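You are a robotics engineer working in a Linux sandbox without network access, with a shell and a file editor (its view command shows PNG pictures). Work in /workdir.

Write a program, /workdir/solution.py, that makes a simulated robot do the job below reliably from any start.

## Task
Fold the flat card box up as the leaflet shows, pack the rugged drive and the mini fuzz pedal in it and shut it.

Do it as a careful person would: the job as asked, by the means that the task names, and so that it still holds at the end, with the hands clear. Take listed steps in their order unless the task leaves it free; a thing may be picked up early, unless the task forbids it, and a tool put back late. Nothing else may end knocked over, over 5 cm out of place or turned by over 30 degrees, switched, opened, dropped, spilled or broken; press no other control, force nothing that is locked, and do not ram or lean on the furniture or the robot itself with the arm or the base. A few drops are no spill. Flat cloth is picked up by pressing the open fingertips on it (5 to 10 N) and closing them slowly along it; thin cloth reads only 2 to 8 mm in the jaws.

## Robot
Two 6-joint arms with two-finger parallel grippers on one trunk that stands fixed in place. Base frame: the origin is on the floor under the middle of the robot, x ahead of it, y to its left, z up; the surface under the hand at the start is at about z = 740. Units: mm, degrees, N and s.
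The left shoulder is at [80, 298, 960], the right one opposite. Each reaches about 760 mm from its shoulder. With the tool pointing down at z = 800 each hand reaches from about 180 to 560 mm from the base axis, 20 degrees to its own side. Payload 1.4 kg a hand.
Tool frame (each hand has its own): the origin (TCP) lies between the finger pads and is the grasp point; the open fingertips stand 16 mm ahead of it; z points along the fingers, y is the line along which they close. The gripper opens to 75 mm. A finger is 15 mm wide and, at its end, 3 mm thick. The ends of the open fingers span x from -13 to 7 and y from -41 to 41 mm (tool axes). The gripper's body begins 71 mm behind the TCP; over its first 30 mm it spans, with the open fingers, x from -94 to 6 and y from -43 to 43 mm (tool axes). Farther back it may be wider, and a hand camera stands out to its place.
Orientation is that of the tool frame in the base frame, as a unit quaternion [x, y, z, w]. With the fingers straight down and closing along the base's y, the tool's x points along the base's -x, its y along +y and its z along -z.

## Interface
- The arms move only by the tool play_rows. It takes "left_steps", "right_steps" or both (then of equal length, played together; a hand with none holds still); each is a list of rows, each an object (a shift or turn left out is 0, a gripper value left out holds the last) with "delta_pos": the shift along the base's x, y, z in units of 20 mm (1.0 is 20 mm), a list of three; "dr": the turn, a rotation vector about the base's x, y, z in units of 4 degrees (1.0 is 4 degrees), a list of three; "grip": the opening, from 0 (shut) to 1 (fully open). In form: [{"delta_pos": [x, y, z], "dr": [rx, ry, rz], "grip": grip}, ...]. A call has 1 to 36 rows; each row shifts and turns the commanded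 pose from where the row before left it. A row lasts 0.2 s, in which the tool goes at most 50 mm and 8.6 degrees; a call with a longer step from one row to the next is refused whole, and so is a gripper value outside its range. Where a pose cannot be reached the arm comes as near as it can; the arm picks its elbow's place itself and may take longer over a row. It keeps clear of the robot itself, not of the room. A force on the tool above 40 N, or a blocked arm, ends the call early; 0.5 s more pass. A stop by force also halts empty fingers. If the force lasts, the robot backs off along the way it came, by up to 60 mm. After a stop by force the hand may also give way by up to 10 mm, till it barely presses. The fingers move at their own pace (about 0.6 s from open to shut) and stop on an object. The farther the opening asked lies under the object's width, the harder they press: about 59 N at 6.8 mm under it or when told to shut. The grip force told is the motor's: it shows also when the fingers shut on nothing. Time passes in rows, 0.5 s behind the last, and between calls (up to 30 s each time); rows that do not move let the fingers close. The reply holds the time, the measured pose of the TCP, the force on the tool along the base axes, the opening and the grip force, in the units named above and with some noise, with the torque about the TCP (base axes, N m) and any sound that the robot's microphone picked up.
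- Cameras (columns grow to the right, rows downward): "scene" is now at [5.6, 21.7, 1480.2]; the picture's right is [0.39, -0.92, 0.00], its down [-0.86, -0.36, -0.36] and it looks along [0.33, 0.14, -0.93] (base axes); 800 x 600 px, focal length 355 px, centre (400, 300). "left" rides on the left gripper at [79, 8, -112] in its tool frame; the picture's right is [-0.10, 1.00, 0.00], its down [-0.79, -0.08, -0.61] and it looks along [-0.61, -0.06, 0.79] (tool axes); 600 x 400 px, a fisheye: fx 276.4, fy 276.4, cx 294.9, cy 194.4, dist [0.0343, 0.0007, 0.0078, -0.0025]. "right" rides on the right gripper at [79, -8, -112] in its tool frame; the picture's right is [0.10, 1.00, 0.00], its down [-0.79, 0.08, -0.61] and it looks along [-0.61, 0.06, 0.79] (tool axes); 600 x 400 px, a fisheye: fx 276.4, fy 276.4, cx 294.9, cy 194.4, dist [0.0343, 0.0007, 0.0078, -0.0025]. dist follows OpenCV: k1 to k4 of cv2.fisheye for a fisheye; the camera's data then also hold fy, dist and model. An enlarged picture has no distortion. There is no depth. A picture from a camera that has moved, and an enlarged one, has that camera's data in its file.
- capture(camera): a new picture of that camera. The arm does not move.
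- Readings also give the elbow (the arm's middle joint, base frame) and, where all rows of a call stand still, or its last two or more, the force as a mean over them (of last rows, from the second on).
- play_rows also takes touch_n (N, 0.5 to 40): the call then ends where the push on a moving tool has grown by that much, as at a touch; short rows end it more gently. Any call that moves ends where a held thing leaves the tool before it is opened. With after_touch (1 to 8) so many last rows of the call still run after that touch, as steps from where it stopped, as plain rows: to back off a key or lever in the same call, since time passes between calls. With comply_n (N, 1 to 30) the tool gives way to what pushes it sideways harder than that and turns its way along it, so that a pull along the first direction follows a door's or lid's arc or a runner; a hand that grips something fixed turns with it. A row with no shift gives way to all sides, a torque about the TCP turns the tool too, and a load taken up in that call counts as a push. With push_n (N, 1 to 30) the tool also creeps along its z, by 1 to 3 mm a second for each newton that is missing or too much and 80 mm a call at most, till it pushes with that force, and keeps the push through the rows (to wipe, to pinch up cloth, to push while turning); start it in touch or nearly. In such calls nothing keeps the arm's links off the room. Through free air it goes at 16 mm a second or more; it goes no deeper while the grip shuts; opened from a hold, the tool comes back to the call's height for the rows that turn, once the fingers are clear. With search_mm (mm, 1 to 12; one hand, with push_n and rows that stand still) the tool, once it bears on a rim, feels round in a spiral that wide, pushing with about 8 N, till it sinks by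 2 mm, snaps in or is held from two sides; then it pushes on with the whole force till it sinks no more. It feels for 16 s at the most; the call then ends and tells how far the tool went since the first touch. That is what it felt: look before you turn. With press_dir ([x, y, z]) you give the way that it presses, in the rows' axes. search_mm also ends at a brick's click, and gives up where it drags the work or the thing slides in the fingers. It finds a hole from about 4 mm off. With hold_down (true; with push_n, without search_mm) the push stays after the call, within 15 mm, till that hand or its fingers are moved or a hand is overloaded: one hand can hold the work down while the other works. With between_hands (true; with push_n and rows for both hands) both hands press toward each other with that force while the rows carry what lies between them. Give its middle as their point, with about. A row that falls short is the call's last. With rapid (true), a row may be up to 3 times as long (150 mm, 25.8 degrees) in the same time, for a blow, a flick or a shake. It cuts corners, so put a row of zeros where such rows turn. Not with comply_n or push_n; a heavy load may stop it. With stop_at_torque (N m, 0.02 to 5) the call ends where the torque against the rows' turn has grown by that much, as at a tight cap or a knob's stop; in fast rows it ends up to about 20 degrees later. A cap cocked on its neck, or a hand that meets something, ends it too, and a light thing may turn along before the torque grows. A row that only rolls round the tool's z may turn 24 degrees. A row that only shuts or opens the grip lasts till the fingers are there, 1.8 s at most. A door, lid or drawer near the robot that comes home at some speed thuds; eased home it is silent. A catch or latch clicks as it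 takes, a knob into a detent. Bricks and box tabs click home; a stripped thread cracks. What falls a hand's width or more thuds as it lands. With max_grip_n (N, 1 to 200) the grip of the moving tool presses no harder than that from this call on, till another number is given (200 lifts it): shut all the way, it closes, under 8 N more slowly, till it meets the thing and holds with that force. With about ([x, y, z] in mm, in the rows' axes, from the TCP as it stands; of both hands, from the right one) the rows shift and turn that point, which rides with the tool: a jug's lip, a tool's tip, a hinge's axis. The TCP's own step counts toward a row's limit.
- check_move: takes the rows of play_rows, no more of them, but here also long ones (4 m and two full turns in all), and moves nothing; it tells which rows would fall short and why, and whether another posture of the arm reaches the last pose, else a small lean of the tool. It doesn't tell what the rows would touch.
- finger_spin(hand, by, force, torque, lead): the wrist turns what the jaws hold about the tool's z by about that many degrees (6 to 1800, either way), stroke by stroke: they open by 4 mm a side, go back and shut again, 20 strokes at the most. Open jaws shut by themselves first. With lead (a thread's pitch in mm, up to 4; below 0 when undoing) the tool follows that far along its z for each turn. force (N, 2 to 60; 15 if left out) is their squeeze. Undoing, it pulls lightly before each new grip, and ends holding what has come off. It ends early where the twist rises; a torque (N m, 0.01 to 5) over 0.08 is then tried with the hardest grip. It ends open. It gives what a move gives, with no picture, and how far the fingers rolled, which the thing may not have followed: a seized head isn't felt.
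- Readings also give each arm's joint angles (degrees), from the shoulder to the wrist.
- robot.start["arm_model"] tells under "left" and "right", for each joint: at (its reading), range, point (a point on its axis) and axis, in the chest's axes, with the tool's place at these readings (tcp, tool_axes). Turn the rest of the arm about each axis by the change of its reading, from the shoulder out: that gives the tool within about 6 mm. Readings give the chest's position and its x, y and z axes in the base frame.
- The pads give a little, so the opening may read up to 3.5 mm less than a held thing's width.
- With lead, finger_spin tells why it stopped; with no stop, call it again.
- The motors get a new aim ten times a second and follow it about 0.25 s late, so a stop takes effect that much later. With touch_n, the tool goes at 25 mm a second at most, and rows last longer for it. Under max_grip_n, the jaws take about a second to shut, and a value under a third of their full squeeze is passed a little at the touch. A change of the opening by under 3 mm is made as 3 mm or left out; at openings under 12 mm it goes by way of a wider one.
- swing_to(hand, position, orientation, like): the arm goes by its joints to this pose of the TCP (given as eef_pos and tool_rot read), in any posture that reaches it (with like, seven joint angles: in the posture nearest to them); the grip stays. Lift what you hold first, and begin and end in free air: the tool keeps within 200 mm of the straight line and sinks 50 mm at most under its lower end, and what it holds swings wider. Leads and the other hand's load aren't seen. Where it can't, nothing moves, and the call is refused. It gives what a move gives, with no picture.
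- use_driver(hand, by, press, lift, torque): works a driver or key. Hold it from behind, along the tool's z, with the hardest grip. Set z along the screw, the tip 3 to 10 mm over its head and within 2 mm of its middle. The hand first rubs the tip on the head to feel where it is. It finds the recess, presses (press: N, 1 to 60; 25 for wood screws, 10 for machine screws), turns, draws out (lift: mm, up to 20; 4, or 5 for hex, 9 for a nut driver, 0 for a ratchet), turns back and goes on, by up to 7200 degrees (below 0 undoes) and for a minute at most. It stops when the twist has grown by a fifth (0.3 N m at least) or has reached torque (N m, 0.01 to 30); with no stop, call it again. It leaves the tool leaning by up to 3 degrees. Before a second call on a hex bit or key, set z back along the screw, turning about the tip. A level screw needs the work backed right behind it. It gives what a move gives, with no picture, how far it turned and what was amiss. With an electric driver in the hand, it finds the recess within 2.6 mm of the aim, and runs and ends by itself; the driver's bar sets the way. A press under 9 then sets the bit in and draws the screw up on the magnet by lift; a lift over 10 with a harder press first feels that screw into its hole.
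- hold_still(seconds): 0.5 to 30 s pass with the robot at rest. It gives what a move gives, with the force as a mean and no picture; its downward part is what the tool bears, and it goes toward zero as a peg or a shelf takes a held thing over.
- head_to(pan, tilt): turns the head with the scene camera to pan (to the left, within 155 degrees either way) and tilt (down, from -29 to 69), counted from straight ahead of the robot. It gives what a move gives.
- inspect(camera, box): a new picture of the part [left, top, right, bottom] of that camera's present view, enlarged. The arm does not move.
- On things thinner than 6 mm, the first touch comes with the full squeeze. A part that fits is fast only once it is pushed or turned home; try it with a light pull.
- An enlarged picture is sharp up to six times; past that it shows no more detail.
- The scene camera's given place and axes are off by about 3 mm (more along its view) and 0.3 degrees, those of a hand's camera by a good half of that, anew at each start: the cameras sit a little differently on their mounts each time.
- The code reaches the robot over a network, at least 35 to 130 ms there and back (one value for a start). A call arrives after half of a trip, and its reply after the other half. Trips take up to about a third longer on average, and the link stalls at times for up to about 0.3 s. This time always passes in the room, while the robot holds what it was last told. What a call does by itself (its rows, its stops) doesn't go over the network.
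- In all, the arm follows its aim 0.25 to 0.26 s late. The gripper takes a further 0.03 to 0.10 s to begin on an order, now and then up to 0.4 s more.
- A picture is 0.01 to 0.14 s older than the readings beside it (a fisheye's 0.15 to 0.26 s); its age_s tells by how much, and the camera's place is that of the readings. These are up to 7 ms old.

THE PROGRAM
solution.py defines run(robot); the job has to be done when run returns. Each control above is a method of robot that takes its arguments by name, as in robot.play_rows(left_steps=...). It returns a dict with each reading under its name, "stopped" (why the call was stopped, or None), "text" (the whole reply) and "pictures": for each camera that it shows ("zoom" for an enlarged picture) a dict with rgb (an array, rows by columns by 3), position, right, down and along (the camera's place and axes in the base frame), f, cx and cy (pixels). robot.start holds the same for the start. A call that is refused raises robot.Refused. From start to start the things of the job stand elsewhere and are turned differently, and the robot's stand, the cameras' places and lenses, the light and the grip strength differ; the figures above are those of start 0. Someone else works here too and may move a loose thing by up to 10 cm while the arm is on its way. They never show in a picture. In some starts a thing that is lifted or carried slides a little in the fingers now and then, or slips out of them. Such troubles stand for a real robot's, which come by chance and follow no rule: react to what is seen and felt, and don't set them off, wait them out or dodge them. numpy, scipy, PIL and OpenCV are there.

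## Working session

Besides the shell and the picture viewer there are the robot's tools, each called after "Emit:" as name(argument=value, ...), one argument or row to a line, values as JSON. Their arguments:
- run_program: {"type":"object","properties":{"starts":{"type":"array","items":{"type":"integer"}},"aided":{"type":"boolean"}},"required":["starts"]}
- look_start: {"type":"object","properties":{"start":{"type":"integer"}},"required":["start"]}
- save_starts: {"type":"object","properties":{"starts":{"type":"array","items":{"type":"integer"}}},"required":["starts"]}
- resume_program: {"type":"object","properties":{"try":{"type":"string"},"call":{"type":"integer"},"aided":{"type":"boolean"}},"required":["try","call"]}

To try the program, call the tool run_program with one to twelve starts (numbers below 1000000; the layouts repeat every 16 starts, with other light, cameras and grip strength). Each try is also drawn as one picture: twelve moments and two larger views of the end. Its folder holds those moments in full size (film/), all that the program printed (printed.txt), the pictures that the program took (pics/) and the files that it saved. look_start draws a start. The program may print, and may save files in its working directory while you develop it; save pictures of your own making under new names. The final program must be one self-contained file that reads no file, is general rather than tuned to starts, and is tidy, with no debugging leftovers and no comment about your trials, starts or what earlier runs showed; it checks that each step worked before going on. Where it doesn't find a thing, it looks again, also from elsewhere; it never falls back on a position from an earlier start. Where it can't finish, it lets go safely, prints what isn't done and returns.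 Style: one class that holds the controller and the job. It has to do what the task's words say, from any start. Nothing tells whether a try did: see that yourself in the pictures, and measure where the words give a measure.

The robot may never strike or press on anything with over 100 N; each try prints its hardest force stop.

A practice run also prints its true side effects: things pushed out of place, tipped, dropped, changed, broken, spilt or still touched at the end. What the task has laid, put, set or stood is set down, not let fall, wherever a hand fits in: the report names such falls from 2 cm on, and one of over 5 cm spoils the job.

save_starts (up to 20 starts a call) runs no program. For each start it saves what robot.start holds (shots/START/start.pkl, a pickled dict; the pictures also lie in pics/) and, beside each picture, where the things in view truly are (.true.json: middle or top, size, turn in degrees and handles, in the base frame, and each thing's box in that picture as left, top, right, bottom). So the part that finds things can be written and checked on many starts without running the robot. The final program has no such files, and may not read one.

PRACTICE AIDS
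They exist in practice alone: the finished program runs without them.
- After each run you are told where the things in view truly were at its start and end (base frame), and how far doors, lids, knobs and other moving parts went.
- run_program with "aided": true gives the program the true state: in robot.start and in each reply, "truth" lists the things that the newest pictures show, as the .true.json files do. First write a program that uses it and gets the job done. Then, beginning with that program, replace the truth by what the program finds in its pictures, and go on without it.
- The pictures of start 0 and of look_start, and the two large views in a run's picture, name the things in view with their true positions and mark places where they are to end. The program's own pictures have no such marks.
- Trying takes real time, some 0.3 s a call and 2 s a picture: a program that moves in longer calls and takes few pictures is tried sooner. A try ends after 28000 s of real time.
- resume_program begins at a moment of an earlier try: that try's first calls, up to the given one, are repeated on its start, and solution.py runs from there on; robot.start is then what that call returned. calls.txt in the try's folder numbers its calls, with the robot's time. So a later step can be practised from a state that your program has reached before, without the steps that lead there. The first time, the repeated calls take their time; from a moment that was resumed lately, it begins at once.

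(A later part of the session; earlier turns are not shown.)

Emit:
run_program(
  starts=[56,57,90,59,60,61,62,63,66,67,68,106],
  aided=true,
)

```text
start 56: the program ran to its end; ended at 1240 s after 671 calls; force stops 1, the hardest at 40 N; side effects: none; picture: runs/135_start56/film.png
truly, at the start (base frame, mm): flat card box middle [286.0, 208.0, 741.0], turned -75.0 degrees; rugged drive middle [450.0, 7.0, 749.0], turned -69.0 degrees; flat card box inside top [288.0, 209.0, 743.0], turned -75.0 degrees; mini fuzz pedal middle [310.0, -26.0, 756.0], turned 112.0 degrees; caddy middle [314.0, -450.0, 766.0], turned -90.0 degrees; head cleaner bottle middle [445.0, -285.0, 780.0], turned -90.0 degrees; flat card box left back ear middle [341.0, 340.0, 741.0], turned to 0.0 degrees (shut 90.0, open 0.0); cleaner bottle cap middle [191.0, -270.0, 748.0], turned 90.0 degrees; flat card box left side middle [256.0, 317.0, 741.0], turned to 0.0 degrees (shut 90.0, open 0.0); flat card box left lid wing middle [426.0, 354.0, 741.0], turned to 0.0 degrees (shut 90.0, open 0.0); duster middle [336.0, -194.0, 756.0], its own corners [[322.0, -78.0, 742.0], [263.0, -167.0, 741.0], [252.0, -287.0, 741.0], [404.0, -200.0, 741.0]], 29% lying open; flat card box back wall middle [371.0, 232.0, 741.0], turned to -0.0 degrees (shut 90.0, open 0.0); flat card box left front ear middle [169.0, 293.0, 741.0], turned to -0.0 degrees (shut 90.0, open 0.0); flat card box lid middle [451.0, 254.0, 741.0], turned to -0.0 degrees (shut 90.0, open 0.0); swab tube middle [450.0, -165.0, 780.0], turned -90.0 degrees; flat card box front wall middle [201.0, 185.0, 741.0], turned to -0.0 degrees (shut 90.0, open 0.0)
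truly, at the end (base frame, mm): flat card box middle [363.0, 99.0, 741.0], turned -85.0 degrees; rugged drive middle [365.0, 130.0, 752.0], turned -86.0 degrees; flat card box inside top [365.0, 99.0, 743.0], turned -85.0 degrees; mini fuzz pedal middle [368.0, 61.0, 759.0], turned 95.0 degrees; cleaner bottle cap middle [191.0, -270.0, 748.0], turned 90.0 degrees; caddy middle [314.0, -450.0, 766.0], turned -90.0 degrees; head cleaner bottle middle [445.0, -285.0, 780.0], turned -90.0 degrees; duster middle [336.0, -194.0, 756.0], its own corners [[322.0, -78.0, 742.0], [263.0, -167.0, 741.0], [252.0, -287.0, 741.0], [404.0, -200.0, 741.0]], 29% lying open; flat card box left side middle [355.0, 190.0, 763.0], turned to 89.5 degrees (shut 90.0, open 0.0); flat card box left lid wing middle [360.0, 183.0, 770.0], turned to 99.6 degrees (shut 90.0, open 0.0); folded teal t-shirt middle [314.0, 607.0, 771.0], turned -89.0 degrees; folded teal t-shirt middle [323.0, 612.0, 750.0], turned -91.0 degrees; flat card box left back ear middle [420.0, 171.0, 763.0], turned to 89.5 degrees (shut 90.0, open 0.0); flat card box wall top middle [300.0, 93.0, 785.0], turned to 87.2 degrees (shut 90.0, open 0.0); cracked roller middle [275.0, -650.0, 747.0], turned -90.0 degrees; flat card box lid flap middle [308.0, 94.0, 769.0], turned to 87.4 degrees (shut 90.0, open 0.0)
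truly, parts that move: flat card box left back ear turns from 90 (shut) to 0 (open) degrees: 0 at the start, -44 to 161.2 on the way, 89.5 at the end; flat card box left side turns from 90 (shut) to 0 (open) degrees: 0 at the start, 0 to 150.7 on the way, 89.5 at the end; flat card box left lid wing turns from 90 (shut) to 0 (open) degrees: 0 at the start, -2.9 to 172 on the way, 99.6 at the end; flat card box back wall turns from 90 (shut) to 0 (open) degrees: -0 at the start, -0.1 to 90.9 on the way, 87 at the end; flat card box left front ear turns from 90 (shut) to 0 (open) degrees: -0 at the start, -44.1 to 144 on the way, 89.5 at the end; flat card box lid turns from 90 (shut) to 0 (open) degrees: -0 at the start, -0.3 to 92.5 on the way, 91.9 at the end; flat card box front wall turns from 90 (shut) to 0 (open) degrees: -0 at the start, -0.2 to 91 on the way, 89.3 at the end; flat card box wall top turns from 90 (shut) to 0 (open) degrees: -0 at the start, -0 to 98 on the way, 87.2 at the end
folding the front wall up: the top does not bend

start 57: the program ran to its end; ended at 1118 s after 575 calls; force stops 0; side effects: none; picture: runs/135_start57/film.png
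truly, at the start (base frame, mm): flat card box middle [394.0, 47.0, 741.0], turned -71.0 degrees; rugged drive middle [507.0, -165.0, 749.0], turned 179.0 degrees; flat card box inside top [396.0, 48.0, 743.0], turned -71.0 degrees; mini fuzz pedal middle [299.0, -156.0, 756.0], turned -137.0 degrees; folded teal t-shirt middle [365.0, 457.0, 771.0], turned -89.0 degrees; caddy middle [364.0, -600.0, 766.0], turned -90.0 degrees; folded teal t-shirt middle [373.0, 462.0, 750.0], turned -91.0 degrees; cleaner bottle cap middle [241.0, -420.0, 748.0], turned 90.0 degrees; head cleaner bottle middle [495.0, -435.0, 780.0], turned -90.0 degrees; duster middle [386.0, -344.0, 756.0], its own corners [[372.0, -228.0, 742.0], [313.0, -317.0, 741.0], [302.0, -437.0, 741.0], [453.0, -351.0, 741.0]], 29% lying open; cracked roller middle [325.0, -800.0, 747.0], turned -90.0 degrees; swab tube middle [500.0, -315.0, 780.0], turned -90.0 degrees; cover nut middle [410.0, -892.0, 844.0], turned -90.0 degrees; splicing tape roll middle [550.0, -370.0, 746.0], turned -90.0 degrees; flat card box left side middle [357.0, 154.0, 741.0], turned to 0.0 degrees (shut 90.0, open 0.0); flat card box left back ear middle [440.0, 183.0, 741.0], turned to 0.0 degrees (shut 90.0, open 0.0)
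truly, at the end (base frame, mm): flat card box middle [375.0, 78.0, 741.0], turned -80.0 degrees; rugged drive middle [372.0, 105.0, 752.0], turned -81.0 degrees; flat card box inside top [376.0, 79.0, 743.0], turned -80.0 degrees; cleaner bottle cap middle [241.0, -420.0, 748.0], turned 90.0 degrees; folded teal t-shirt middle [365.0, 457.0, 771.0], turned -89.0 degrees; duster middle [386.0, -344.0, 756.0], its own corners [[372.0, -228.0, 742.0], [313.0, -317.0, 741.0], [302.0, -437.0, 741.0], [453.0, -351.0, 741.0]], 29% lying open; folded teal t-shirt middle [373.0, 462.0, 750.0], turned -91.0 degrees; flat card box left side middle [359.0, 168.0, 763.0], turned to 89.9 degrees (shut 90.0, open 0.0); head cleaner bottle middle [495.0, -435.0, 780.0], turned -90.0 degrees; flat card box left lid wing middle [365.0, 163.0, 766.0], turned to 95.4 degrees (shut 90.0, open 0.0); swab tube middle [500.0, -315.0, 780.0], turned -90.0 degrees; flat card box left front ear middle [301.0, 131.0, 763.0], turned to 89.5 degrees (shut 90.0, open 0.0); dust brush middle [500.0, -255.0, 776.0], turned -90.0 degrees; caddy middle [364.0, -600.0, 766.0], turned -90.0 degrees; flat card box left back ear middle [426.0, 155.0, 763.0], turned to 89.4 degrees (shut 90.0, open 0.0); flat card box wall top middle [312.0, 67.0, 785.0], turned to 90.2 degrees (shut 90.0, open 0.0)
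truly, parts that move: flat card box left side turns from 90 (shut) to 0 (open) degrees: 0 at the start, 0 to 158.2 on the way, 89.9 at the end; flat card box left back ear turns from 90 (shut) to 0 (open) degrees: 0 at the start, -70.4 to 164 on the way, 89.4 at the end; flat card box left front ear turns from 90 (shut) to 0 (open) degrees: -0 at the start, -70.4 to 142.9 on the way, 89.5 at the end; flat card box back wall turns from 90 (shut) to 0 (open) degrees: -0 at the start, -0.3 to 90.8 on the way, 87.2 at the end; flat card box front wall turns from 90 (shut) to 0 (open) degrees: -0 at the start, -0.3 to 90.7 on the way, 89.3 at the end; flat card box left lid wing turns from 90 (shut) to 0 (open) degrees: 0 at the start, -2.3 to 172 on the way, 95.4 at the end; flat card box wall top turns from 90 (shut) to 0 (open) degrees: -0 at the start, -0 to 98.4 on the way, 90.2 at the end; flat card box lid turns from 90 (shut) to 0 (open) degrees: -0 at the start, -0.2 to 94.7 on the way, 94.7 at the end

start 90: the program ran to its end; ended at 1150 s after 602 calls; force stops 0; side effects: none; picture: runs/135_start90/film.png
truly, at the start (base frame, mm): flat card box middle [507.0, 239.0, 741.0], turned -146.0 degrees; rugged drive middle [594.0, -88.0, 749.0], turned -5.0 degrees; flat card box inside top [508.0, 238.0, 743.0], turned -146.0 degrees; mini fuzz pedal middle [470.0, -59.0, 756.0], turned -80.0 degrees; flat card box right front ear middle [363.0, 251.0, 741.0], turned to -0.0 degrees (shut 90.0, open 0.0); cleaner bottle cap middle [391.0, -320.0, 748.0], turned 90.0 degrees; flat card box right side middle [413.0, 176.0, 741.0], turned to 0.0 degrees (shut 90.0, open 0.0); flat card box wall top middle [444.0, 333.0, 741.0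], turned to 0.0 degrees (shut 90.0, open 0.0); flat card box inner wall middle [430.0, 353.0, 741.0], turned to 0.0 degrees (shut 90.0, open 0.0); flat card box front wall middle [458.0, 312.0, 741.0], turned to -0.0 degrees (shut 90.0, open 0.0); flat card box right back ear middle [463.0, 103.0, 741.0], turned to 0.0 degrees (shut 90.0, open 0.0); flat card box back wall middle [557.0, 166.0, 741.0], turned to 0.0 degrees (shut 90.0, open 0.0); caddy middle [514.0, -500.0, 766.0], turned -90.0 degrees; flat card box left front ear middle [550.0, 377.0, 741.0], turned to -0.0 degrees (shut 90.0, open 0.0); duster middle [536.0, -244.0, 756.0], its own corners [[522.0, -128.0, 742.0], [463.0, -217.0, 741.0], [452.0, -337.0, 741.0], [604.0, -250.0, 741.0]], 29% lying open; flat card box left side middle [601.0, 302.0, 741.0], turned to 0.0 degrees (shut 90.0, open 0.0)
truly, at the end (base frame, mm): flat card box middle [397.0, 77.0, 741.0], turned -83.0 degrees; rugged drive middle [400.0, 108.0, 752.0], turned 96.0 degrees; flat card box inside top [398.0, 77.0, 743.0], turned -83.0 degrees; cleaner bottle cap middle [391.0, -320.0, 748.0], turned 90.0 degrees; flat card box left side middle [386.0, 168.0, 763.0], turned to 89.9 degrees (shut 90.0, open 0.0); flat card box left lid wing middle [391.0, 162.0, 769.0], turned to 95.1 degrees (shut 90.0, open 0.0); flat card box wall top middle [334.0, 69.0, 785.0], turned to 87.3 degrees (shut 90.0, open 0.0); flat card box lid flap middle [342.0, 70.0, 768.0], turned to 86.8 degrees (shut 90.0, open 0.0); flat card box front wall middle [330.0, 69.0, 763.0], turned to 89.3 degrees (shut 90.0, open 0.0); flat card box inner wall middle [337.0, 70.0, 764.0], turned to 91.7 degrees (shut 90.0, open 0.0); folded teal t-shirt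 middle [514.0, 557.0, 771.0], turned -89.0 degrees; duster middle [536.0, -244.0, 755.0], its own corners [[522.0, -128.0, 742.0], [463.0, -217.0, 741.0], [452.0, -337.0, 741.0], [604.0, -250.0, 741.0]], 29% lying open; flat card box lid middle [404.0, 78.0, 785.0], turned to 92.6 degrees (shut 90.0, open 0.0); folded teal t-shirt middle [523.0, 562.0, 750.0], turned -91.0 degrees; caddy middle [514.0, -500.0, 766.0], turned -90.0 degrees; flat card box back wall middle [464.0, 85.0, 763.0], turned to 87.1 degrees (shut 90.0, open 0.0)
truly, parts that move: flat card box right front ear turns from 90 (shut) to 0 (open) degrees: -0 at the start, -69 to 146.3 on the way, 89.5 at the end; flat card box right side turns from 90 (shut) to 0 (open) degrees: 0 at the start, -0.1 to 157.9 on the way, 90 at the end; flat card box wall top turns from 90 (shut) to 0 (open) degrees: 0 at the start, 0 to 98.6 on the way, 87.3 at the end; flat card box inner wall turns from 90 (shut) to 0 (open) degrees: 0 at the start, 0 to 111.4 on the way, 91.7 at the end; flat card box front wall turns from 90 (shut) to 0 (open) degrees: -0 at the start, -6.3 to 90.8 on the way, 89.3 at the end; flat card box right back ear turns from 90 (shut) to 0 (open) degrees: 0 at the start, -69 to 165.9 on the way, 89.8 at the end; flat card box back wall turns from 90 (shut) to 0 (open) degrees: 0 at the start, -0.2 to 90.8 on the way, 87.1 at the end; flat card box left front ear turns from 90 (shut) to 0 (open) degrees: -0 at the start, -69.1 to 143.1 on the way, 89.5 at the end

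start 59: the program ran to its end; ended at 1064 s after 573 calls; force stops 1, the hardest at 40 N; side effects: none; picture: runs/135_start59/film.png
truly, at the start (base frame, mm): flat card box middle [370.0, 47.0, 741.0], turned -76.0 degrees; rugged drive middle [413.0, -160.0, 749.0], turned -11.0 degrees; flat card box inside top [371.0, 47.0, 743.0], turned -76.0 degrees; mini fuzz pedal middle [298.0, -165.0, 756.0], turned 147.0 degrees; flat card box front wall middle [284.0, 26.0, 741.0], turned to -0.0 degrees (shut 90.0, open 0.0); flat card box wall top middle [260.0, 20.0, 741.0], turned to -0.0 degrees (shut 90.0, open 0.0); flat card box left side middle [343.0, 157.0, 741.0], turned to 0.0 degrees (shut 90.0, open 0.0); flat card box left front ear middle [255.0, 135.0, 741.0], turned to -0.0 degrees (shut 90.0, open 0.0); flat card box inner wall middle [236.0, 14.0, 741.0], turned to 0.0 degrees (shut 90.0, open 0.0); flat card box back wall middle [455.0, 68.0, 741.0], turned to -0.0 degrees (shut 90.0, open 0.0); flat card box right side middle [397.0, -63.0, 741.0], turned to 0.0 degrees (shut 90.0, open 0.0); flat card box right front ear middle [309.0, -84.0, 741.0], turned to -0.0 degrees (shut 90.0, open 0.0); flat card box left back ear middle [428.0, 177.0, 741.0], turned to 0.0 degrees (shut 90.0, open 0.0); flat card box right back ear middle [482.0, -42.0, 741.0], turned to 0.0 degrees (shut 90.0, open 0.0); flat card box lid middle [536.0, 88.0, 741.0], turned to -0.0 degrees (shut 90.0, open 0.0); flat card box left lid wing middle [514.0, 189.0, 741.0], turned to 0.0 degrees (shut 90.0, open 0.0)
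truly, at the end (base frame, mm): flat card box middle [382.0, 77.0, 741.0], turned -87.0 degrees; rugged drive middle [388.0, 110.0, 752.0], turned -87.0 degrees; flat card box inside top [383.0, 77.0, 743.0], turned -87.0 degrees; cleaner bottle cap middle [241.0, -420.0, 748.0], turned 90.0 degrees; folded teal t-shirt middle [365.0, 457.0, 771.0], turned -89.0 degrees; duster middle [386.0, -344.0, 756.0], its own corners [[372.0, -228.0, 742.0], [313.0, -317.0, 741.0], [302.0, -437.0, 741.0], [453.0, -351.0, 741.0]], 29% lying open; folded teal t-shirt middle [373.0, 462.0, 750.0], turned -91.0 degrees; head cleaner bottle middle [495.0, -435.0, 780.0], turned -90.0 degrees; swab tube middle [500.0, -315.0, 780.0], turned -90.0 degrees; flat card box left side middle [377.0, 169.0, 763.0], turned to 89.8 degrees (shut 90.0, open 0.0); flat card box left front ear middle [315.0, 138.0, 763.0], turned to 89.5 degrees (shut 90.0, open 0.0); flat card box left lid wing middle [382.0, 162.0, 768.0], turned to 100.1 degrees (shut 90.0, open 0.0); dust brush middle [500.0, -255.0, 776.0], turned -90.0 degrees; caddy middle [364.0, -600.0, 766.0], turned -90.0 degrees; flat card box wall top middle [318.0, 74.0, 785.0], turned to 87.7 degrees (shut 90.0, open 0.0); flat card box left back ear middle [441.0, 148.0, 763.0], turned to 89.9 degrees (shut 90.0, open 0.0)
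truly, parts that move: flat card box front wall turns from 90 (shut) to 0 (open) degrees: -0 at the start, -0.3 to 91.4 on the way, 89.3 at the end; flat card box wall top turns from 90 (shut) to 0 (open) degrees: -0 at the start, -0 to 97.5 on the way, 87.7 at the end; flat card box left side turns from 90 (shut) to 0 (open) degrees: 0 at the start, 0 to 158.6 on the way, 89.8 at the end; flat card box left front ear turns from 90 (shut) to 0 (open) degrees: -0 at the start, -71.5 to 144.1 on the way, 89.5 at the end; flat card box inner wall turns from 90 (shut) to 0 (open) degrees: 0 at the start, 0 to 110.8 on the way, 91.3 at the end; flat card box back wall turns from 90 (shut) to 0 (open) degrees: -0 at the start, -0 to 90.8 on the way, 87.2 at the end; flat card box right side turns from 90 (shut) to 0 (open) degrees: 0 at the start, 0 to 158.6 on the way, 89.8 at the end; flat card box right front ear turns from 90 (shut) to 0 (open) degrees: -0 at the start, -71.4 to 125.9 on the way, 89.5 at the end

start 60: the program ran to its end; ended at 1086 s after 561 calls; force stops 0; side effects: none; picture: runs/135_start60/film.png
truly, at the start (base frame, mm): flat card box middle [441.0, 22.0, 741.0], turned -90.0 degrees; rugged drive middle [571.0, -219.0, 749.0], turned 153.0 degrees; flat card box inside top [443.0, 22.0, 743.0], turned -90.0 degrees; mini fuzz pedal middle [374.0, -228.0, 756.0], turned 29.0 degrees; flat card box left front ear middle [350.0, 135.0, 741.0], turned to -0.0 degrees (shut 90.0, open 0.0); flat card box wall top middle [328.0, 22.0, 741.0], turned to -0.0 degrees (shut 90.0, open 0.0); flat card box inner wall middle [303.0, 22.0, 741.0], turned to -0.0 degrees (shut 90.0, open 0.0); flat card box front wall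 middle [353.0, 22.0, 741.0], turned to -0.0 degrees (shut 90.0, open 0.0); cleaner bottle cap middle [341.0, -470.0, 748.0], turned 90.0 degrees; flat card box left side middle [441.0, 135.0, 741.0], turned to 0.0 degrees (shut 90.0, open 0.0); flat card box right front ear middle [351.0, -91.0, 741.0], turned to -0.0 degrees (shut 90.0, open 0.0); flat card box left back ear middle [528.0, 135.0, 741.0], turned to 0.0 degrees (shut 90.0, open 0.0); flat card box back wall middle [529.0, 22.0, 741.0], turned to -0.0 degrees (shut 90.0, open 0.0); flat card box right side middle [441.0, -91.0, 741.0], turned to 0.0 degrees (shut 90.0, open 0.0); caddy middle [464.0, -650.0, 766.0], turned -90.0 degrees; duster middle [486.0, -394.0, 756.0], its own corners [[472.0, -278.0, 742.0], [413.0, -367.0, 741.0], [402.0, -487.0, 741.0], [553.0, -401.0, 741.0]], 29% lying open
truly, at the end (base frame, mm): flat card box middle [392.0, 77.0, 741.0], turned -88.0 degrees; rugged drive middle [398.0, 105.0, 752.0], turned 91.0 degrees; flat card box inside top [394.0, 78.0, 743.0], turned -88.0 degrees; cleaner bottle cap middle [341.0, -470.0, 748.0], turned 90.0 degrees; folded teal t-shirt middle [465.0, 407.0, 771.0], turned -89.0 degrees; folded teal t-shirt middle [473.0, 412.0, 750.0], turned -91.0 degrees; duster middle [486.0, -394.0, 756.0], its own corners [[472.0, -278.0, 742.0], [413.0, -367.0, 741.0], [402.0, -487.0, 741.0], [553.0, -401.0, 741.0]], 29% lying open; flat card box left side middle [389.0, 169.0, 763.0], turned to 89.8 degrees (shut 90.0, open 0.0); flat card box left front ear middle [327.0, 140.0, 763.0], turned to 89.5 degrees (shut 90.0, open 0.0); flat card box left lid wing middle [393.0, 162.0, 770.0], turned to 97.6 degrees (shut 90.0, open 0.0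); flat card box wall top middle [329.0, 75.0, 785.0], turned to 89.9 degrees (shut 90.0, open 0.0); flat card box left back ear middle [453.0, 147.0, 763.0], turned to 89.8 degrees (shut 90.0, open 0.0); flat card box lid flap middle [337.0, 75.0, 770.0], turned to 87.4 degrees (shut 90.0, open 0.0); flat card box front wall middle [325.0, 75.0, 763.0], turned to 89.3 degrees (shut 90.0, open 0.0); flat card box lid middle [399.0, 78.0, 786.0], turned to 91.9 degrees (shut 90.0, open 0.0); swab tube middle [600.0, -365.0, 780.0], turned -90.0 degrees
truly, parts that move: flat card box left front ear turns from 90 (shut) to 0 (open) degrees: -0 at the start, -59 to 139.3 on the way, 89.5 at the end; flat card box wall top turns from 90 (shut) to 0 (open) degrees: -0 at the start, -0.5 to 98.6 on the way, 89.9 at the end; flat card box inner wall turns from 90 (shut) to 0 (open) degrees: -0 at the start, -1 to 111.2 on the way, 89.2 at the end; flat card box front wall turns from 90 (shut) to 0 (open) degrees: -0 at the start, -0 to 92.4 on the way, 89.3 at the end; flat card box left side turns from 90 (shut) to 0 (open) degrees: 0 at the start, 0 to 155.1 on the way, 89.8 at the end; flat card box right front ear turns from 90 (shut) to 0 (open) degrees: -0 at the start, -73.2 to 137.8 on the way, 89.6 at the end; flat card box left back ear turns from 90 (shut) to 0 (open) degrees: 0 at the start, -59 to 164.5 on the way, 89.8 at the end; flat card box back wall turns from 90 (shut) to 0 (open) degrees: -0 at the start, -0.3 to 90.8 on the way, 87 at the end

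start 61: the program ran to its end; ended at 1028 s after 521 calls; force stops 0; side effects: none; picture: runs/135_start61/film.png
truly, at the start (base frame, mm): flat card box middle [332.0, 72.0, 741.0], turned -71.0 degrees; rugged drive middle [481.0, -154.0, 749.0], turned -56.0 degrees; flat card box inside top [333.0, 72.0, 743.0], turned -71.0 degrees; mini fuzz pedal middle [343.0, -172.0, 756.0], turned 107.0 degrees; flat card box front wall middle [248.0, 43.0, 741.0], turned to -0.0 degrees (shut 90.0, open 0.0); flat card box wall top middle [225.0, 35.0, 741.0], turned to -0.0 degrees (shut 90.0, open 0.0); flat card box inner wall middle [202.0, 27.0, 741.0], turned to -0.0 degrees (shut 90.0, open 0.0); flat card box left front ear middle [210.0, 150.0, 741.0], turned to -0.0 degrees (shut 90.0, open 0.0); dust brush middle [500.0, -255.0, 776.0], turned -90.0 degrees; flat card box right front ear middle [283.0, -64.0, 741.0], turned to 0.0 degrees (shut 90.0, open 0.0); flat card box left side middle [296.0, 179.0, 741.0], turned to 0.0 degrees (shut 90.0, open 0.0); flat card box right side middle [368.0, -36.0, 741.0], turned to 0.0 degrees (shut 90.0, open 0.0); duster middle [386.0, -344.0, 756.0], its own corners [[372.0, -228.0, 742.0], [313.0, -317.0, 741.0], [302.0, -437.0, 741.0], [453.0, -351.0, 741.0]], 29% lying open; flat card box back wall middle [415.0, 100.0, 741.0], turned to -0.0 degrees (shut 90.0, open 0.0); swab tube middle [500.0, -315.0, 780.0], turned -90.0 degrees; flat card box left back ear middle [379.0, 207.0, 741.0], turned to 0.0 degrees (shut 90.0, open 0.0)
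truly, at the end (base frame, mm): flat card box middle [383.0, 81.0, 741.0], turned -87.0 degrees; rugged drive middle [387.0, 109.0, 752.0], turned -87.0 degrees; flat card box inside top [385.0, 81.0, 743.0], turned -87.0 degrees; cleaner bottle cap middle [241.0, -420.0, 748.0], turned 90.0 degrees; folded teal t-shirt middle [365.0, 457.0, 771.0], turned -89.0 degrees; duster middle [386.0, -344.0, 756.0], its own corners [[372.0, -228.0, 742.0], [313.0, -317.0, 741.0], [302.0, -437.0, 741.0], [453.0, -351.0, 741.0]], 29% lying open; folded teal t-shirt middle [373.0, 462.0, 750.0], turned -91.0 degrees; head cleaner bottle middle [495.0, -435.0, 780.0], turned -90.0 degrees; swab tube middle [500.0, -315.0, 780.0], turned -90.0 degrees; flat card box left side middle [378.0, 172.0, 763.0], turned to 90.0 degrees (shut 90.0, open 0.0); flat card box left front ear middle [316.0, 142.0, 763.0], turned to 89.5 degrees (shut 90.0, open 0.0); flat card box left lid wing middle [383.0, 167.0, 767.0], turned to 95.4 degrees (shut 90.0, open 0.0); dust brush middle [500.0, -255.0, 776.0], turned -90.0 degrees; caddy middle [364.0, -600.0, 766.0], turned -90.0 degrees; flat card box wall top middle [319.0, 78.0, 785.0], turned to 89.7 degrees (shut 90.0, open 0.0); flat card box left back ear middle [443.0, 151.0, 763.0], turned to 89.6 degrees (shut 90.0, open 0.0)
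truly, parts that move: flat card box front wall turns from 90 (shut) to 0 (open) degrees: -0 at the start, -0.2 to 90.8 on the way, 89.3 at the end; flat card box wall top turns from 90 (shut) to 0 (open) degrees: -0 at the start, -0 to 98.6 on the way, 89.7 at the end; flat card box inner wall turns from 90 (shut) to 0 (open) degrees: -0 at the start, -0 to 110.1 on the way, 89.4 at the end; flat card box left front ear turns from 90 (shut) to 0 (open) degrees: -0 at the start, -69.2 to 142.7 on the way, 89.5 at the end; flat card box right front ear turns from 90 (shut) to 0 (open) degrees: 0 at the start, -46.4 to 146.8 on the way, 89.5 at the end; flat card box left side turns from 90 (shut) to 0 (open) degrees: 0 at the start, 0 to 157.9 on the way, 90 at the end; flat card box right side turns from 90 (shut) to 0 (open) degrees: 0 at the start, 0 to 151.4 on the way, 89.6 at the end; flat card box back wall turns from 90 (shut) to 0 (open) degrees: -0 at the start, -0 to 90.7 on the way, 87.2 at the end

start 62: the program ran to its end; ended at 1095 s after 568 calls; force stops 0; side effects: none; picture: runs/135_start62/film.png
truly, at the start (base frame, mm): flat card box middle [351.0, 148.0, 741.0], turned -104.0 degrees; rugged drive middle [499.0, -144.0, 749.0], turned -76.0 degrees; flat card box inside top [352.0, 147.0, 743.0], turned -104.0 degrees; mini fuzz pedal middle [295.0, -167.0, 756.0], turned -84.0 degrees; flat card box back wall middle [437.0, 127.0, 741.0], turned to -0.0 degrees (shut 90.0, open 0.0); flat card box front wall middle [265.0, 169.0, 741.0], turned to -0.0 degrees (shut 90.0, open 0.0); flat card box left side middle [378.0, 258.0, 741.0], turned to 0.0 degrees (shut 90.0, open 0.0); flat card box wall top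 middle [241.0, 175.0, 741.0], turned to -0.0 degrees (shut 90.0, open 0.0); flat card box left back ear middle [463.0, 236.0, 741.0], turned to 0.0 degrees (shut 90.0, open 0.0); cleaner bottle cap middle [241.0, -420.0, 748.0], turned 90.0 degrees; flat card box right side middle [324.0, 38.0, 741.0], turned to 0.0 degrees (shut 90.0, open 0.0); flat card box left front ear middle [290.0, 279.0, 741.0], turned to -0.0 degrees (shut 90.0, open 0.0); flat card box inner wall middle [217.0, 180.0, 741.0], turned to 0.0 degrees (shut 90.0, open 0.0); flat card box right back ear middle [409.0, 17.0, 741.0], turned to 0.0 degrees (shut 90.0, open 0.0); flat card box right front ear middle [236.0, 59.0, 741.0], turned to -0.0 degrees (shut 90.0, open 0.0); flat card box lid middle [517.0, 107.0, 741.0], turned to -0.0 degrees (shut 90.0, open 0.0)
truly, at the end (base frame, mm): flat card box middle [372.0, 81.0, 741.0], turned -82.0 degrees; rugged drive middle [378.0, 111.0, 752.0], turned -83.0 degrees; flat card box inside top [374.0, 81.0, 743.0], turned -82.0 degrees; cleaner bottle cap middle [241.0, -420.0, 748.0], turned 90.0 degrees; folded teal t-shirt middle [364.0, 457.0, 771.0], turned -89.0 degrees; duster middle [386.0, -344.0, 756.0], its own corners [[372.0, -228.0, 742.0], [313.0, -317.0, 741.0], [302.0, -437.0, 741.0], [454.0, -350.0, 741.0]], 29% lying open; folded teal t-shirt middle [373.0, 462.0, 750.0], turned -91.0 degrees; flat card box left side middle [360.0, 171.0, 763.0], turned to 90.3 degrees (shut 90.0, open 0.0); head cleaner bottle middle [495.0, -435.0, 780.0], turned -90.0 degrees; flat card box left lid wing middle [366.0, 165.0, 765.0], turned to 98.6 degrees (shut 90.0, open 0.0); swab tube middle [500.0, -315.0, 780.0], turned -90.0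 degrees; flat card box left front ear middle [301.0, 136.0, 763.0], turned to 89.5 degrees (shut 90.0, open 0.0); dust brush middle [500.0, -255.0, 776.0], turned -90.0 degrees; caddy middle [364.0, -600.0, 766.0], turned -90.0 degrees; flat card box left back ear middle [426.0, 156.0, 763.0], turned to 89.4 degrees (shut 90.0, open 0.0); flat card box wall top middle [309.0, 72.0, 785.0], turned to 85.7 degrees (shut 90.0, open 0.0)
truly, parts that move: flat card box back wall turns from 90 (shut) to 0 (open) degrees: -0 at the start, -0 to 90.8 on the way, 87.3 at the end; flat card box front wall turns from 90 (shut) to 0 (open) degrees: -0 at the start, -0.2 to 90.8 on the way, 89.3 at the end; flat card box left side turns from 90 (shut) to 0 (open) degrees: 0 at the start, 0 to 158.6 on the way, 90.3 at the end; flat card box wall top turns from 90 (shut) to 0 (open) degrees: -0 at the start, -0 to 98.5 on the way, 85.7 at the end; flat card box left back ear turns from 90 (shut) to 0 (open) degrees: 0 at the start, -71.5 to 161.9 on the way, 89.4 at the end; flat card box right side turns from 90 (shut) to 0 (open) degrees: 0 at the start, -0.1 to 158.5 on the way, 90.2 at the end; flat card box left front ear turns from 90 (shut) to 0 (open) degrees: -0 at the start, -71.5 to 145.3 on the way, 89.5 at the end; flat card box inner wall turns from 90 (shut) to 0 (open) degrees: 0 at the start, 0 to 110.7 on the way, 93.3 at the end

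start 63: the program ran to its end; ended at 1202 s after 629 calls; force stops 0; side effects: none; picture: runs/135_start63/film.png
truly, at the start (base frame, mm): flat card box middle [380.0, 167.0, 741.0], turned -73.0 degrees; rugged drive middle [558.0, -46.0, 749.0], turned -125.0 degrees; flat card box inside top [382.0, 167.0, 743.0], turned -73.0 degrees; mini fuzz pedal middle [368.0, -75.0, 756.0], turned -23.0 degrees; caddy middle [414.0, -500.0, 766.0], turned -90.0 degrees; cleaner bottle cap middle [291.0, -320.0, 748.0], turned 90.0 degrees; flat card box front wall middle [296.0, 142.0, 741.0], turned to -0.0 degrees (shut 90.0, open 0.0); flat card box wall top middle [272.0, 135.0, 741.0], turned to -0.0 degrees (shut 90.0, open 0.0); flat card box inner wall middle [248.0, 128.0, 741.0], turned to -0.0 degrees (shut 90.0, open 0.0); flat card box left front ear middle [262.0, 249.0, 741.0], turned to -0.0 degrees (shut 90.0, open 0.0); head cleaner bottle middle [545.0, -335.0, 780.0], turned -90.0 degrees; flat card box left side middle [348.0, 275.0, 741.0], turned to 0.0 degrees (shut 90.0, open 0.0); cracked roller middle [375.0, -700.0, 747.0], turned -90.0 degrees; duster middle [436.0, -244.0, 756.0], its own corners [[422.0, -128.0, 742.0], [363.0, -217.0, 741.0], [352.0, -337.0, 741.0], [503.0, -251.0, 741.0]], 29% lying open; flat card box right front ear middle [326.0, 33.0, 741.0], turned to 0.0 degrees (shut 90.0, open 0.0); flat card box right side middle [413.0, 58.0, 741.0], turned to 0.0 degrees (shut 90.0, open 0.0)
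truly, at the end (base frame, mm): flat card box middle [375.0, 84.0, 741.0], turned -84.0 degrees; rugged drive middle [379.0, 115.0, 752.0], turned -84.0 degrees; flat card box inside top [376.0, 84.0, 743.0], turned -84.0 degrees; cleaner bottle cap middle [291.0, -320.0, 748.0], turned 90.0 degrees; duster middle [436.0, -244.0, 756.0], its own corners [[422.0, -128.0, 742.0], [363.0, -217.0, 741.0], [352.0, -337.0, 741.0], [503.0, -251.0, 741.0]], 29% lying open; folded teal t-shirt middle [415.0, 557.0, 771.0], turned -89.0 degrees; flat card box left side middle [365.0, 175.0, 763.0], turned to 90.0 degrees (shut 90.0, open 0.0); flat card box left lid wing middle [371.0, 170.0, 765.0], turned to 94.9 degrees (shut 90.0, open 0.0); caddy middle [414.0, -500.0, 766.0], turned -90.0 degrees; folded teal t-shirt middle [423.0, 562.0, 750.0], turned -91.0 degrees; head cleaner bottle middle [545.0, -335.0, 780.0], turned -90.0 degrees; flat card box left back ear middle [431.0, 157.0, 763.0], turned to 89.4 degrees (shut 90.0, open 0.0); flat card box wall top middle [311.0, 78.0, 785.0], turned to 89.5 degrees (shut 90.0, open 0.0); flat card box front wall middle [308.0, 77.0, 763.0], turned to 89.3 degrees (shut 90.0, open 0.0); flat card box lid flap middle [320.0, 78.0, 761.0], turned to 83.7 degrees (shut 90.0, open 0.0); flat card box lid middle [382.0, 85.0, 781.0], turned to 95.8 degrees (shut 90.0, open 0.0)
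truly, parts that move: flat card box front wall turns from 90 (shut) to 0 (open) degrees: -0 at the start, -0.2 to 90.7 on the way, 89.3 at the end; flat card box wall top turns from 90 (shut) to 0 (open) degrees: -0 at the start, -0 to 98.6 on the way, 89.5 at the end; flat card box inner wall turns from 90 (shut) to 0 (open) degrees: -0 at the start, -0 to 110.5 on the way, 89.6 at the end; flat card box left front ear turns from 90 (shut) to 0 (open) degrees: -0 at the start, -70.4 to 143.2 on the way, 89.6 at the end; flat card box left side turns from 90 (shut) to 0 (open) degrees: 0 at the start, 0 to 158.2 on the way, 90 at the end; flat card box right front ear turns from 90 (shut) to 0 (open) degrees: 0 at the start, -74.4 to 142.5 on the way, 89.5 at the end; flat card box right side turns from 90 (shut) to 0 (open) degrees: 0 at the start, -0.1 to 159.5 on the way, 90.1 at the end; flat card box left back ear turns from 90 (shut) to 0 (open) degrees: 0 at the start, -70.3 to 164.5 on the way, 89.4 at the end

start 66: the program ran to its end; ended at 1213 s after 631 calls; force stops 0; side effects: none; picture: runs/135_start66/film.png
truly, at the start (base frame, mm): flat card box middle [430.0, 100.0, 741.0], turned -83.0 degrees; rugged drive middle [468.0, -135.0, 749.0], turned 177.0 degrees; flat card box inside top [432.0, 100.0, 743.0], turned -83.0 degrees; mini fuzz pedal middle [333.0, -101.0, 756.0], turned -61.0 degrees; flat card box left front ear middle [327.0, 201.0, 741.0], turned to -0.0 degrees (shut 90.0, open 0.0); flat card box left side middle [417.0, 212.0, 741.0], turned to 0.0 degrees (shut 90.0, open 0.0); flat card box front wall middle [342.0, 89.0, 741.0], turned to -0.0 degrees (shut 90.0, open 0.0); flat card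 box wall top middle [318.0, 86.0, 741.0], turned to -0.0 degrees (shut 90.0, open 0.0); flat card box inner wall middle [293.0, 83.0, 741.0], turned to -0.0 degrees (shut 90.0, open 0.0); duster middle [436.0, -294.0, 756.0], its own corners [[422.0, -178.0, 742.0], [363.0, -267.0, 741.0], [352.0, -387.0, 741.0], [503.0, -301.0, 741.0]], 29% lying open; flat card box right front ear middle [353.0, -23.0, 741.0], turned to -0.0 degrees (shut 90.0, open 0.0); flat card box left back ear middle [504.0, 222.0, 741.0], turned to 0.0 degrees (shut 90.0, open 0.0); dust brush middle [550.0, -205.0, 776.0], turned -90.0 degrees; flat card box back wall middle [518.0, 110.0, 741.0], turned to -0.0 degrees (shut 90.0, open 0.0); swab tube middle [550.0, -265.0, 780.0], turned -90.0 degrees; flat card box right side middle [443.0, -13.0, 741.0], turned to 0.0 degrees (shut 90.0, open 0.0)
truly, at the end (base frame, mm): flat card box middle [375.0, 87.0, 741.0], turned -77.0 degrees; rugged drive middle [373.0, 117.0, 752.0], turned 103.0 degrees; flat card box inside top [377.0, 87.0, 743.0], turned -77.0 degrees; cleaner bottle cap middle [291.0, -370.0, 748.0], turned 90.0 degrees; folded teal t-shirt middle [415.0, 507.0, 771.0], turned -89.0 degrees; duster middle [436.0, -294.0, 756.0], its own corners [[422.0, -178.0, 742.0], [363.0, -267.0, 741.0], [352.0, -387.0, 741.0], [503.0, -301.0, 741.0]], 29% lying open; folded teal t-shirt middle [423.0, 512.0, 750.0], turned -91.0 degrees; flat card box left side middle [354.0, 176.0, 763.0], turned to 89.8 degrees (shut 90.0, open 0.0); flat card box left lid wing middle [361.0, 170.0, 765.0], turned to 99.5 degrees (shut 90.0, open 0.0); flat card box left front ear middle [299.0, 136.0, 763.0], turned to 89.5 degrees (shut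 90.0, open 0.0); flat card box left back ear middle [422.0, 167.0, 763.0], turned to 89.4 degrees (shut 90.0, open 0.0); caddy middle [414.0, -550.0, 766.0], turned -90.0 degrees; head cleaner bottle middle [545.0, -385.0, 780.0], turned -90.0 degrees; flat card box wall top middle [313.0, 73.0, 785.0], turned to 90.0 degrees (shut 90.0, open 0.0); swab tube middle [550.0, -265.0, 780.0], turned -90.0 degrees; flat card box lid middle [382.0, 89.0, 781.0], turned to 95.7 degrees (shut 90.0, open 0.0)
truly, parts that move: flat card box left front ear turns from 90 (shut) to 0 (open) degrees: -0 at the start, -69.5 to 146.9 on the way, 89.5 at the end; flat card box left side turns from 90 (shut) to 0 (open) degrees: 0 at the start, 0 to 158 on the way, 89.8 at the end; flat card box front wall turns from 90 (shut) to 0 (open) degrees: -0 at the start, -0.3 to 91 on the way, 89.3 at the end; flat card box wall top turns from 90 (shut) to 0 (open) degrees: -0 at the start, -0 to 97.7 on the way, 90 at the end; flat card box inner wall turns from 90 (shut) to 0 (open) degrees: -0 at the start, -0.1 to 110 on the way, 89.1 at the end; flat card box right front ear turns from 90 (shut) to 0 (open) degrees: -0 at the start, -74.9 to 136.2 on the way, 89.5 at the end; flat card box left back ear turns from 90 (shut) to 0 (open) degrees: 0 at the start, -69.5 to 162.9 on the way, 89.4 at the end; flat card box back wall turns from 90 (shut) to 0 (open) degrees: -0 at the start, -0 to 90.8 on the way, 87.3 at the end

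start 67: the program ran to its end; ended at 1125 s after 582 calls; force stops 0; side effects: none; picture: runs/135_start67/film.png
truly, at the start (base frame, mm): flat card box middle [489.0, 223.0, 741.0], turned -85.0 degrees; rugged drive middle [552.0, -7.0, 749.0], turned 88.0 degrees; flat card box inside top [490.0, 223.0, 743.0], turned -85.0 degrees; mini fuzz pedal middle [410.0, 9.0, 756.0], turned -86.0 degrees; flat card box left front ear middle [390.0, 328.0, 741.0], turned to -0.0 degrees (shut 90.0, open 0.0); flat card box wall top middle [376.0, 214.0, 741.0], turned to -0.0 degrees (shut 90.0, open 0.0); flat card box front wall middle [401.0, 216.0, 741.0], turned to -0.0 degrees (shut 90.0, open 0.0); flat card box inner wall middle [351.0, 212.0, 741.0], turned to 0.0 degrees (shut 90.0, open 0.0); flat card box left side middle [480.0, 336.0, 741.0], turned to 0.0 degrees (shut 90.0, open 0.0); cleaner bottle cap middle [341.0, -270.0, 748.0], turned 90.0 degrees; flat card box right front ear middle [408.0, 103.0, 741.0], turned to -0.0 degrees (shut 90.0, open 0.0); flat card box left back ear middle [567.0, 343.0, 741.0], turned to 0.0 degrees (shut 90.0, open 0.0); caddy middle [464.0, -450.0, 766.0], turned -90.0 degrees; flat card box back wall middle [577.0, 230.0, 741.0], turned to -0.0 degrees (shut 90.0, open 0.0); flat card box right side middle [498.0, 110.0, 741.0], turned to 0.0 degrees (shut 90.0, open 0.0); cracked roller middle [425.0, -650.0, 747.0], turned -90.0 degrees
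truly, at the end (base frame, mm): flat card box middle [360.0, 99.0, 741.0], turned -83.0 degrees; rugged drive middle [361.0, 131.0, 752.0], turned 97.0 degrees; flat card box inside top [361.0, 99.0, 743.0], turned -83.0 degrees; cleaner bottle cap middle [341.0, -270.0, 748.0], turned 90.0 degrees; flat card box left side middle [348.0, 190.0, 763.0], turned to 90.6 degrees (shut 90.0, open 0.0); flat card box left lid wing middle [353.0, 183.0, 770.0], turned to 99.6 degrees (shut 90.0, open 0.0); flat card box left back ear middle [414.0, 173.0, 763.0], turned to 89.7 degrees (shut 90.0, open 0.0); flat card box wall top middle [297.0, 91.0, 785.0], turned to 86.3 degrees (shut 90.0, open 0.0); caddy middle [464.0, -450.0, 766.0], turned -90.0 degrees; flat card box lid flap middle [305.0, 92.0, 769.0], turned to 87.4 degrees (shut 90.0, open 0.0); flat card box lid middle [367.0, 100.0, 786.0], turned to 91.9 degrees (shut 90.0, open 0.0); flat card box inner wall middle [300.0, 92.0, 764.0], turned to 92.8 degrees (shut 90.0, open 0.0); flat card box front wall middle [293.0, 91.0, 763.0], turned to 89.3 degrees (shut 90.0, open 0.0); duster middle [486.0, -194.0, 756.0], its own corners [[472.0, -78.0, 742.0], [413.0, -167.0, 741.0], [402.0, -287.0, 741.0], [554.0, -200.0, 741.0]], 29% lying open; folded teal t-shirt middle [464.0, 607.0, 771.0], turned -89.0 degrees; flat card box back wall middle [427.0, 107.0, 763.0], turned to 87.0 degrees (shut 90.0, open 0.0)
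truly, parts that move: flat card box left front ear turns from 90 (shut) to 0 (open) degrees: -0 at the start, -74.6 to 142 on the way, 89.6 at the end; flat card box wall top turns from 90 (shut) to 0 (open) degrees: -0 at the start, -0.6 to 98.9 on the way, 86.3 at the end; flat card box front wall turns from 90 (shut) to 0 (open) degrees: -0 at the start, -0 to 90.9 on the way, 89.3 at the end; flat card box inner wall turns from 90 (shut) to 0 (open) degrees: 0 at the start, -0.5 to 109.9 on the way, 92.8 at the end; flat card box left side turns from 90 (shut) to 0 (open) degrees: 0 at the start, 0 to 159.5 on the way, 90.6 at the end; flat card box right front ear turns from 90 (shut) to 0 (open) degrees: -0 at the start, -72.3 to 143.9 on the way, 89.6 at the end; flat card box left back ear turns from 90 (shut) to 0 (open) degrees: 0 at the start, -74.5 to 163 on the way, 89.7 at the end; flat card box back wall turns from 90 (shut) to 0 (open) degrees: -0 at the start, -0.2 to 90.8 on the way, 87 at the end

start 68: the program ran to its end; ended at 1297 s after 659 calls; force stops 0; side effects: none; picture: runs/135_start68/film.png
truly, at the start (base frame, mm): flat card box middle [450.0, 192.0, 741.0], turned -122.0 degrees; rugged drive middle [566.0, -74.0, 749.0], turned 15.0 degrees; flat card box inside top [451.0, 191.0, 743.0], turned -122.0 degrees; mini fuzz pedal middle [439.0, -42.0, 756.0], turned 58.0 degrees; cleaner bottle cap middle [341.0, -320.0, 748.0], turned 90.0 degrees; flat card box wall top middle [354.0, 251.0, 741.0], turned to 0.0 degrees (shut 90.0, open 0.0); flat card box inner wall middle [333.0, 264.0, 741.0], turned to 0.0 degrees (shut 90.0, open 0.0); flat card box front wall middle [375.0, 238.0, 741.0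], turned to -0.0 degrees (shut 90.0, open 0.0); flat card box right front ear middle [314.0, 143.0, 741.0], turned to -0.0 degrees (shut 90.0, open 0.0); flat card box right side middle [391.0, 95.0, 741.0], turned to 0.0 degrees (shut 90.0, open 0.0); flat card box left front ear middle [432.0, 335.0, 741.0], turned to 0.0 degrees (shut 90.0, open 0.0); flat card box left side middle [509.0, 288.0, 741.0], turned to 0.0 degrees (shut 90.0, open 0.0); caddy middle [464.0, -500.0, 766.0], turned -90.0 degrees; flat card box back wall middle [525.0, 145.0, 741.0], turned to 0.0 degrees (shut 90.0, open 0.0); flat card box right back ear middle [465.0, 50.0, 741.0], turned to 0.0 degrees (shut 90.0, open 0.0); duster middle [486.0, -244.0, 756.0], its own corners [[472.0, -128.0, 742.0], [413.0, -217.0, 741.0], [402.0, -337.0, 741.0], [554.0, -250.0, 741.0]], 29% lying open
truly, at the end (base frame, mm): flat card box middle [394.0, 82.0, 741.0], turned -86.0 degrees; flat card box inside top [396.0, 82.0, 743.0], turned -86.0 degrees; cleaner bottle cap middle [341.0, -320.0, 748.0], turned 90.0 degrees; flat card box left side middle [388.0, 173.0, 763.0], turned to 90.4 degrees (shut 90.0, open 0.0); flat card box left front ear middle [327.0, 142.0, 763.0], turned to 89.5 degrees (shut 90.0, open 0.0); flat card box left lid wing middle [393.0, 167.0, 768.0], turned to 97.8 degrees (shut 90.0, open 0.0); duster middle [486.0, -244.0, 755.0], its own corners [[469.0, -126.0, 742.0], [413.0, -217.0, 741.0], [402.0, -337.0, 741.0], [554.0, -250.0, 741.0]], 30% lying open; folded teal t-shirt middle [464.0, 557.0, 771.0], turned -89.0 degrees; folded teal t-shirt middle [473.0, 562.0, 750.0], turned -91.0 degrees; caddy middle [464.0, -500.0, 766.0], turned -90.0 degrees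; flat card box wall top middle [331.0, 78.0, 784.0], turned to 90.9 degrees (shut 90.0, open 0.0); flat card box left back ear middle [453.0, 153.0, 763.0], turned to 89.9 degrees (shut 90.0, open 0.0); flat card box front wall middle [328.0, 77.0, 763.0], turned to 89.3 degrees (shut 90.0, open 0.0); flat card box lid flap middle [339.0, 78.0, 765.0], turned to 85.8 degrees (shut 90.0, open 0.0); flat card box inner wall middle [335.0, 78.0, 763.0], turned to 88.1 degrees (shut 90.0, open 0.0); flat card box lid middle [401.0, 82.0, 784.0], turned to 93.7 degrees (shut 90.0, open 0.0)
truly, parts that move: flat card box wall top turns from 90 (shut) to 0 (open) degrees: 0 at the start, -0.4 to 98.7 on the way, 90.9 at the end; flat card box inner wall turns from 90 (shut) to 0 (open) degrees: 0 at the start, -1 to 110.8 on the way, 88.1 at the end; flat card box front wall turns from 90 (shut) to 0 (open) degrees: -0 at the start, -0 to 91.3 on the way, 89.3 at the end; flat card box right front ear turns from 90 (shut) to 0 (open) degrees: -0 at the start, -71.3 to 135.9 on the way, 89.5 at the end; flat card box right side turns from 90 (shut) to 0 (open) degrees: 0 at the start, -0.1 to 158.5 on the way, 89.9 at the end; flat card box left front ear turns from 90 (shut) to 0 (open) degrees: 0 at the start, -74.5 to 141.8 on the way, 89.5 at the end; flat card box left side turns from 90 (shut) to 0 (open) degrees: 0 at the start, 0 to 159.5 on the way, 90.4 at the end; flat card box back wall turns from 90 (shut) to 0 (open) degrees: 0 at the start, 0 to 90.9 on the way, 87.2 at the end

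start 106: the program ran to its end; ended at 1214 s after 620 calls; force stops 1, the hardest at 40 N; side effects: none; picture: runs/135_start106/film.png
truly, at the start (base frame, mm): flat card box middle [507.0, 239.0, 741.0], turned -146.0 degrees; rugged drive middle [594.0, -88.0, 749.0], turned -5.0 degrees; flat card box inside top [508.0, 238.0, 743.0], turned -146.0 degrees; mini fuzz pedal middle [470.0, -59.0, 756.0], turned -80.0 degrees; flat card box right front ear middle [363.0, 251.0, 741.0], turned to -0.0 degrees (shut 90.0, open 0.0); flat card box wall top middle [444.0, 333.0, 741.0], turned to 0.0 degrees (shut 90.0, open 0.0); flat card box inner wall middle [430.0, 353.0, 741.0], turned to 0.0 degrees (shut 90.0, open 0.0); flat card box right side middle [413.0, 176.0, 741.0], turned to 0.0 degrees (shut 90.0, open 0.0); flat card box front wall middle [458.0, 312.0, 741.0], turned to -0.0 degrees (shut 90.0, open 0.0); cleaner bottle cap middle [391.0, -320.0, 748.0], turned 90.0 degrees; caddy middle [514.0, -500.0, 766.0], turned -90.0 degrees; flat card box right back ear middle [463.0, 103.0, 741.0], turned to 0.0 degrees (shut 90.0, open 0.0); flat card box left front ear middle [550.0, 377.0, 741.0], turned to -0.0 degrees (shut 90.0, open 0.0); flat card box back wall middle [557.0, 166.0, 741.0], turned to 0.0 degrees (shut 90.0, open 0.0); cracked roller middle [475.0, -700.0, 747.0], turned -90.0 degrees; duster middle [536.0, -244.0, 756.0], its own corners [[522.0, -128.0, 742.0], [463.0, -217.0, 741.0], [452.0, -337.0, 741.0], [604.0, -250.0, 741.0]], 29% lying open
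truly, at the end (base frame, mm): flat card box middle [393.0, 79.0, 741.0], turned -85.0 degrees; rugged drive middle [393.0, 109.0, 752.0], turned 95.0 degrees; cleaner bottle cap middle [391.0, -320.0, 748.0], turned 90.0 degrees; flat card box left side middle [385.0, 170.0, 763.0], turned to 90.4 degrees (shut 90.0, open 0.0); flat card box left lid wing middle [389.0, 163.0, 770.0], turned to 99.6 degrees (shut 90.0, open 0.0); flat card box wall top middle [329.0, 73.0, 785.0], turned to 85.2 degrees (shut 90.0, open 0.0); flat card box lid flap middle [337.0, 74.0, 771.0], turned to 87.7 degrees (shut 90.0, open 0.0); flat card box front wall middle [326.0, 73.0, 763.0], turned to 89.3 degrees (shut 90.0, open 0.0); flat card box inner wall middle [333.0, 73.0, 764.0], turned to 93.8 degrees (shut 90.0, open 0.0); folded teal t-shirt middle [514.0, 557.0, 771.0], turned -89.0 degrees; flat card box lid middle [400.0, 79.0, 786.0], turned to 91.4 degrees (shut 90.0, open 0.0); duster middle [536.0, -244.0, 755.0], its own corners [[522.0, -128.0, 742.0], [463.0, -217.0, 741.0], [452.0, -337.0, 741.0], [604.0, -250.0, 741.0]], 29% lying open; folded teal t-shirt middle [523.0, 562.0, 750.0], turned -91.0 degrees; caddy middle [514.0, -500.0, 766.0], turned -90.0 degrees; flat card box back wall middle [460.0, 85.0, 763.0], turned to 87.0 degrees (shut 90.0, open 0.0)
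truly, parts that move: flat card box right front ear turns from 90 (shut) to 0 (open) degrees: -0 at the start, -71.3 to 134.7 on the way, 89.5 at the end; flat card box wall top turns from 90 (shut) to 0 (open) degrees: 0 at the start, 0 to 98.8 on the way, 85.2 at the end; flat card box inner wall turns from 90 (shut) to 0 (open) degrees: 0 at the start, 0 to 110.6 on the way, 93.8 at the end; flat card box right side turns from 90 (shut) to 0 (open) degrees: 0 at the start, -0.1 to 158.5 on the way, 90.1 at the end; flat card box front wall turns from 90 (shut) to 0 (open) degrees: -0 at the start, -5.5 to 91.8 on the way, 89.3 at the end; flat card box right back ear turns from 90 (shut) to 0 (open) degrees: 0 at the start, -71.3 to 168.6 on the way, 89.5 at the end; flat card box left front ear turns from 90 (shut) to 0 (open) degrees: -0 at the start, -71.1 to 141.7 on the way, 89.6 at the end; flat card box back wall turns from 90 (shut) to 0 (open) degrees: 0 at the start, -0.1 to 90.9 on the way, 87 at the end
```

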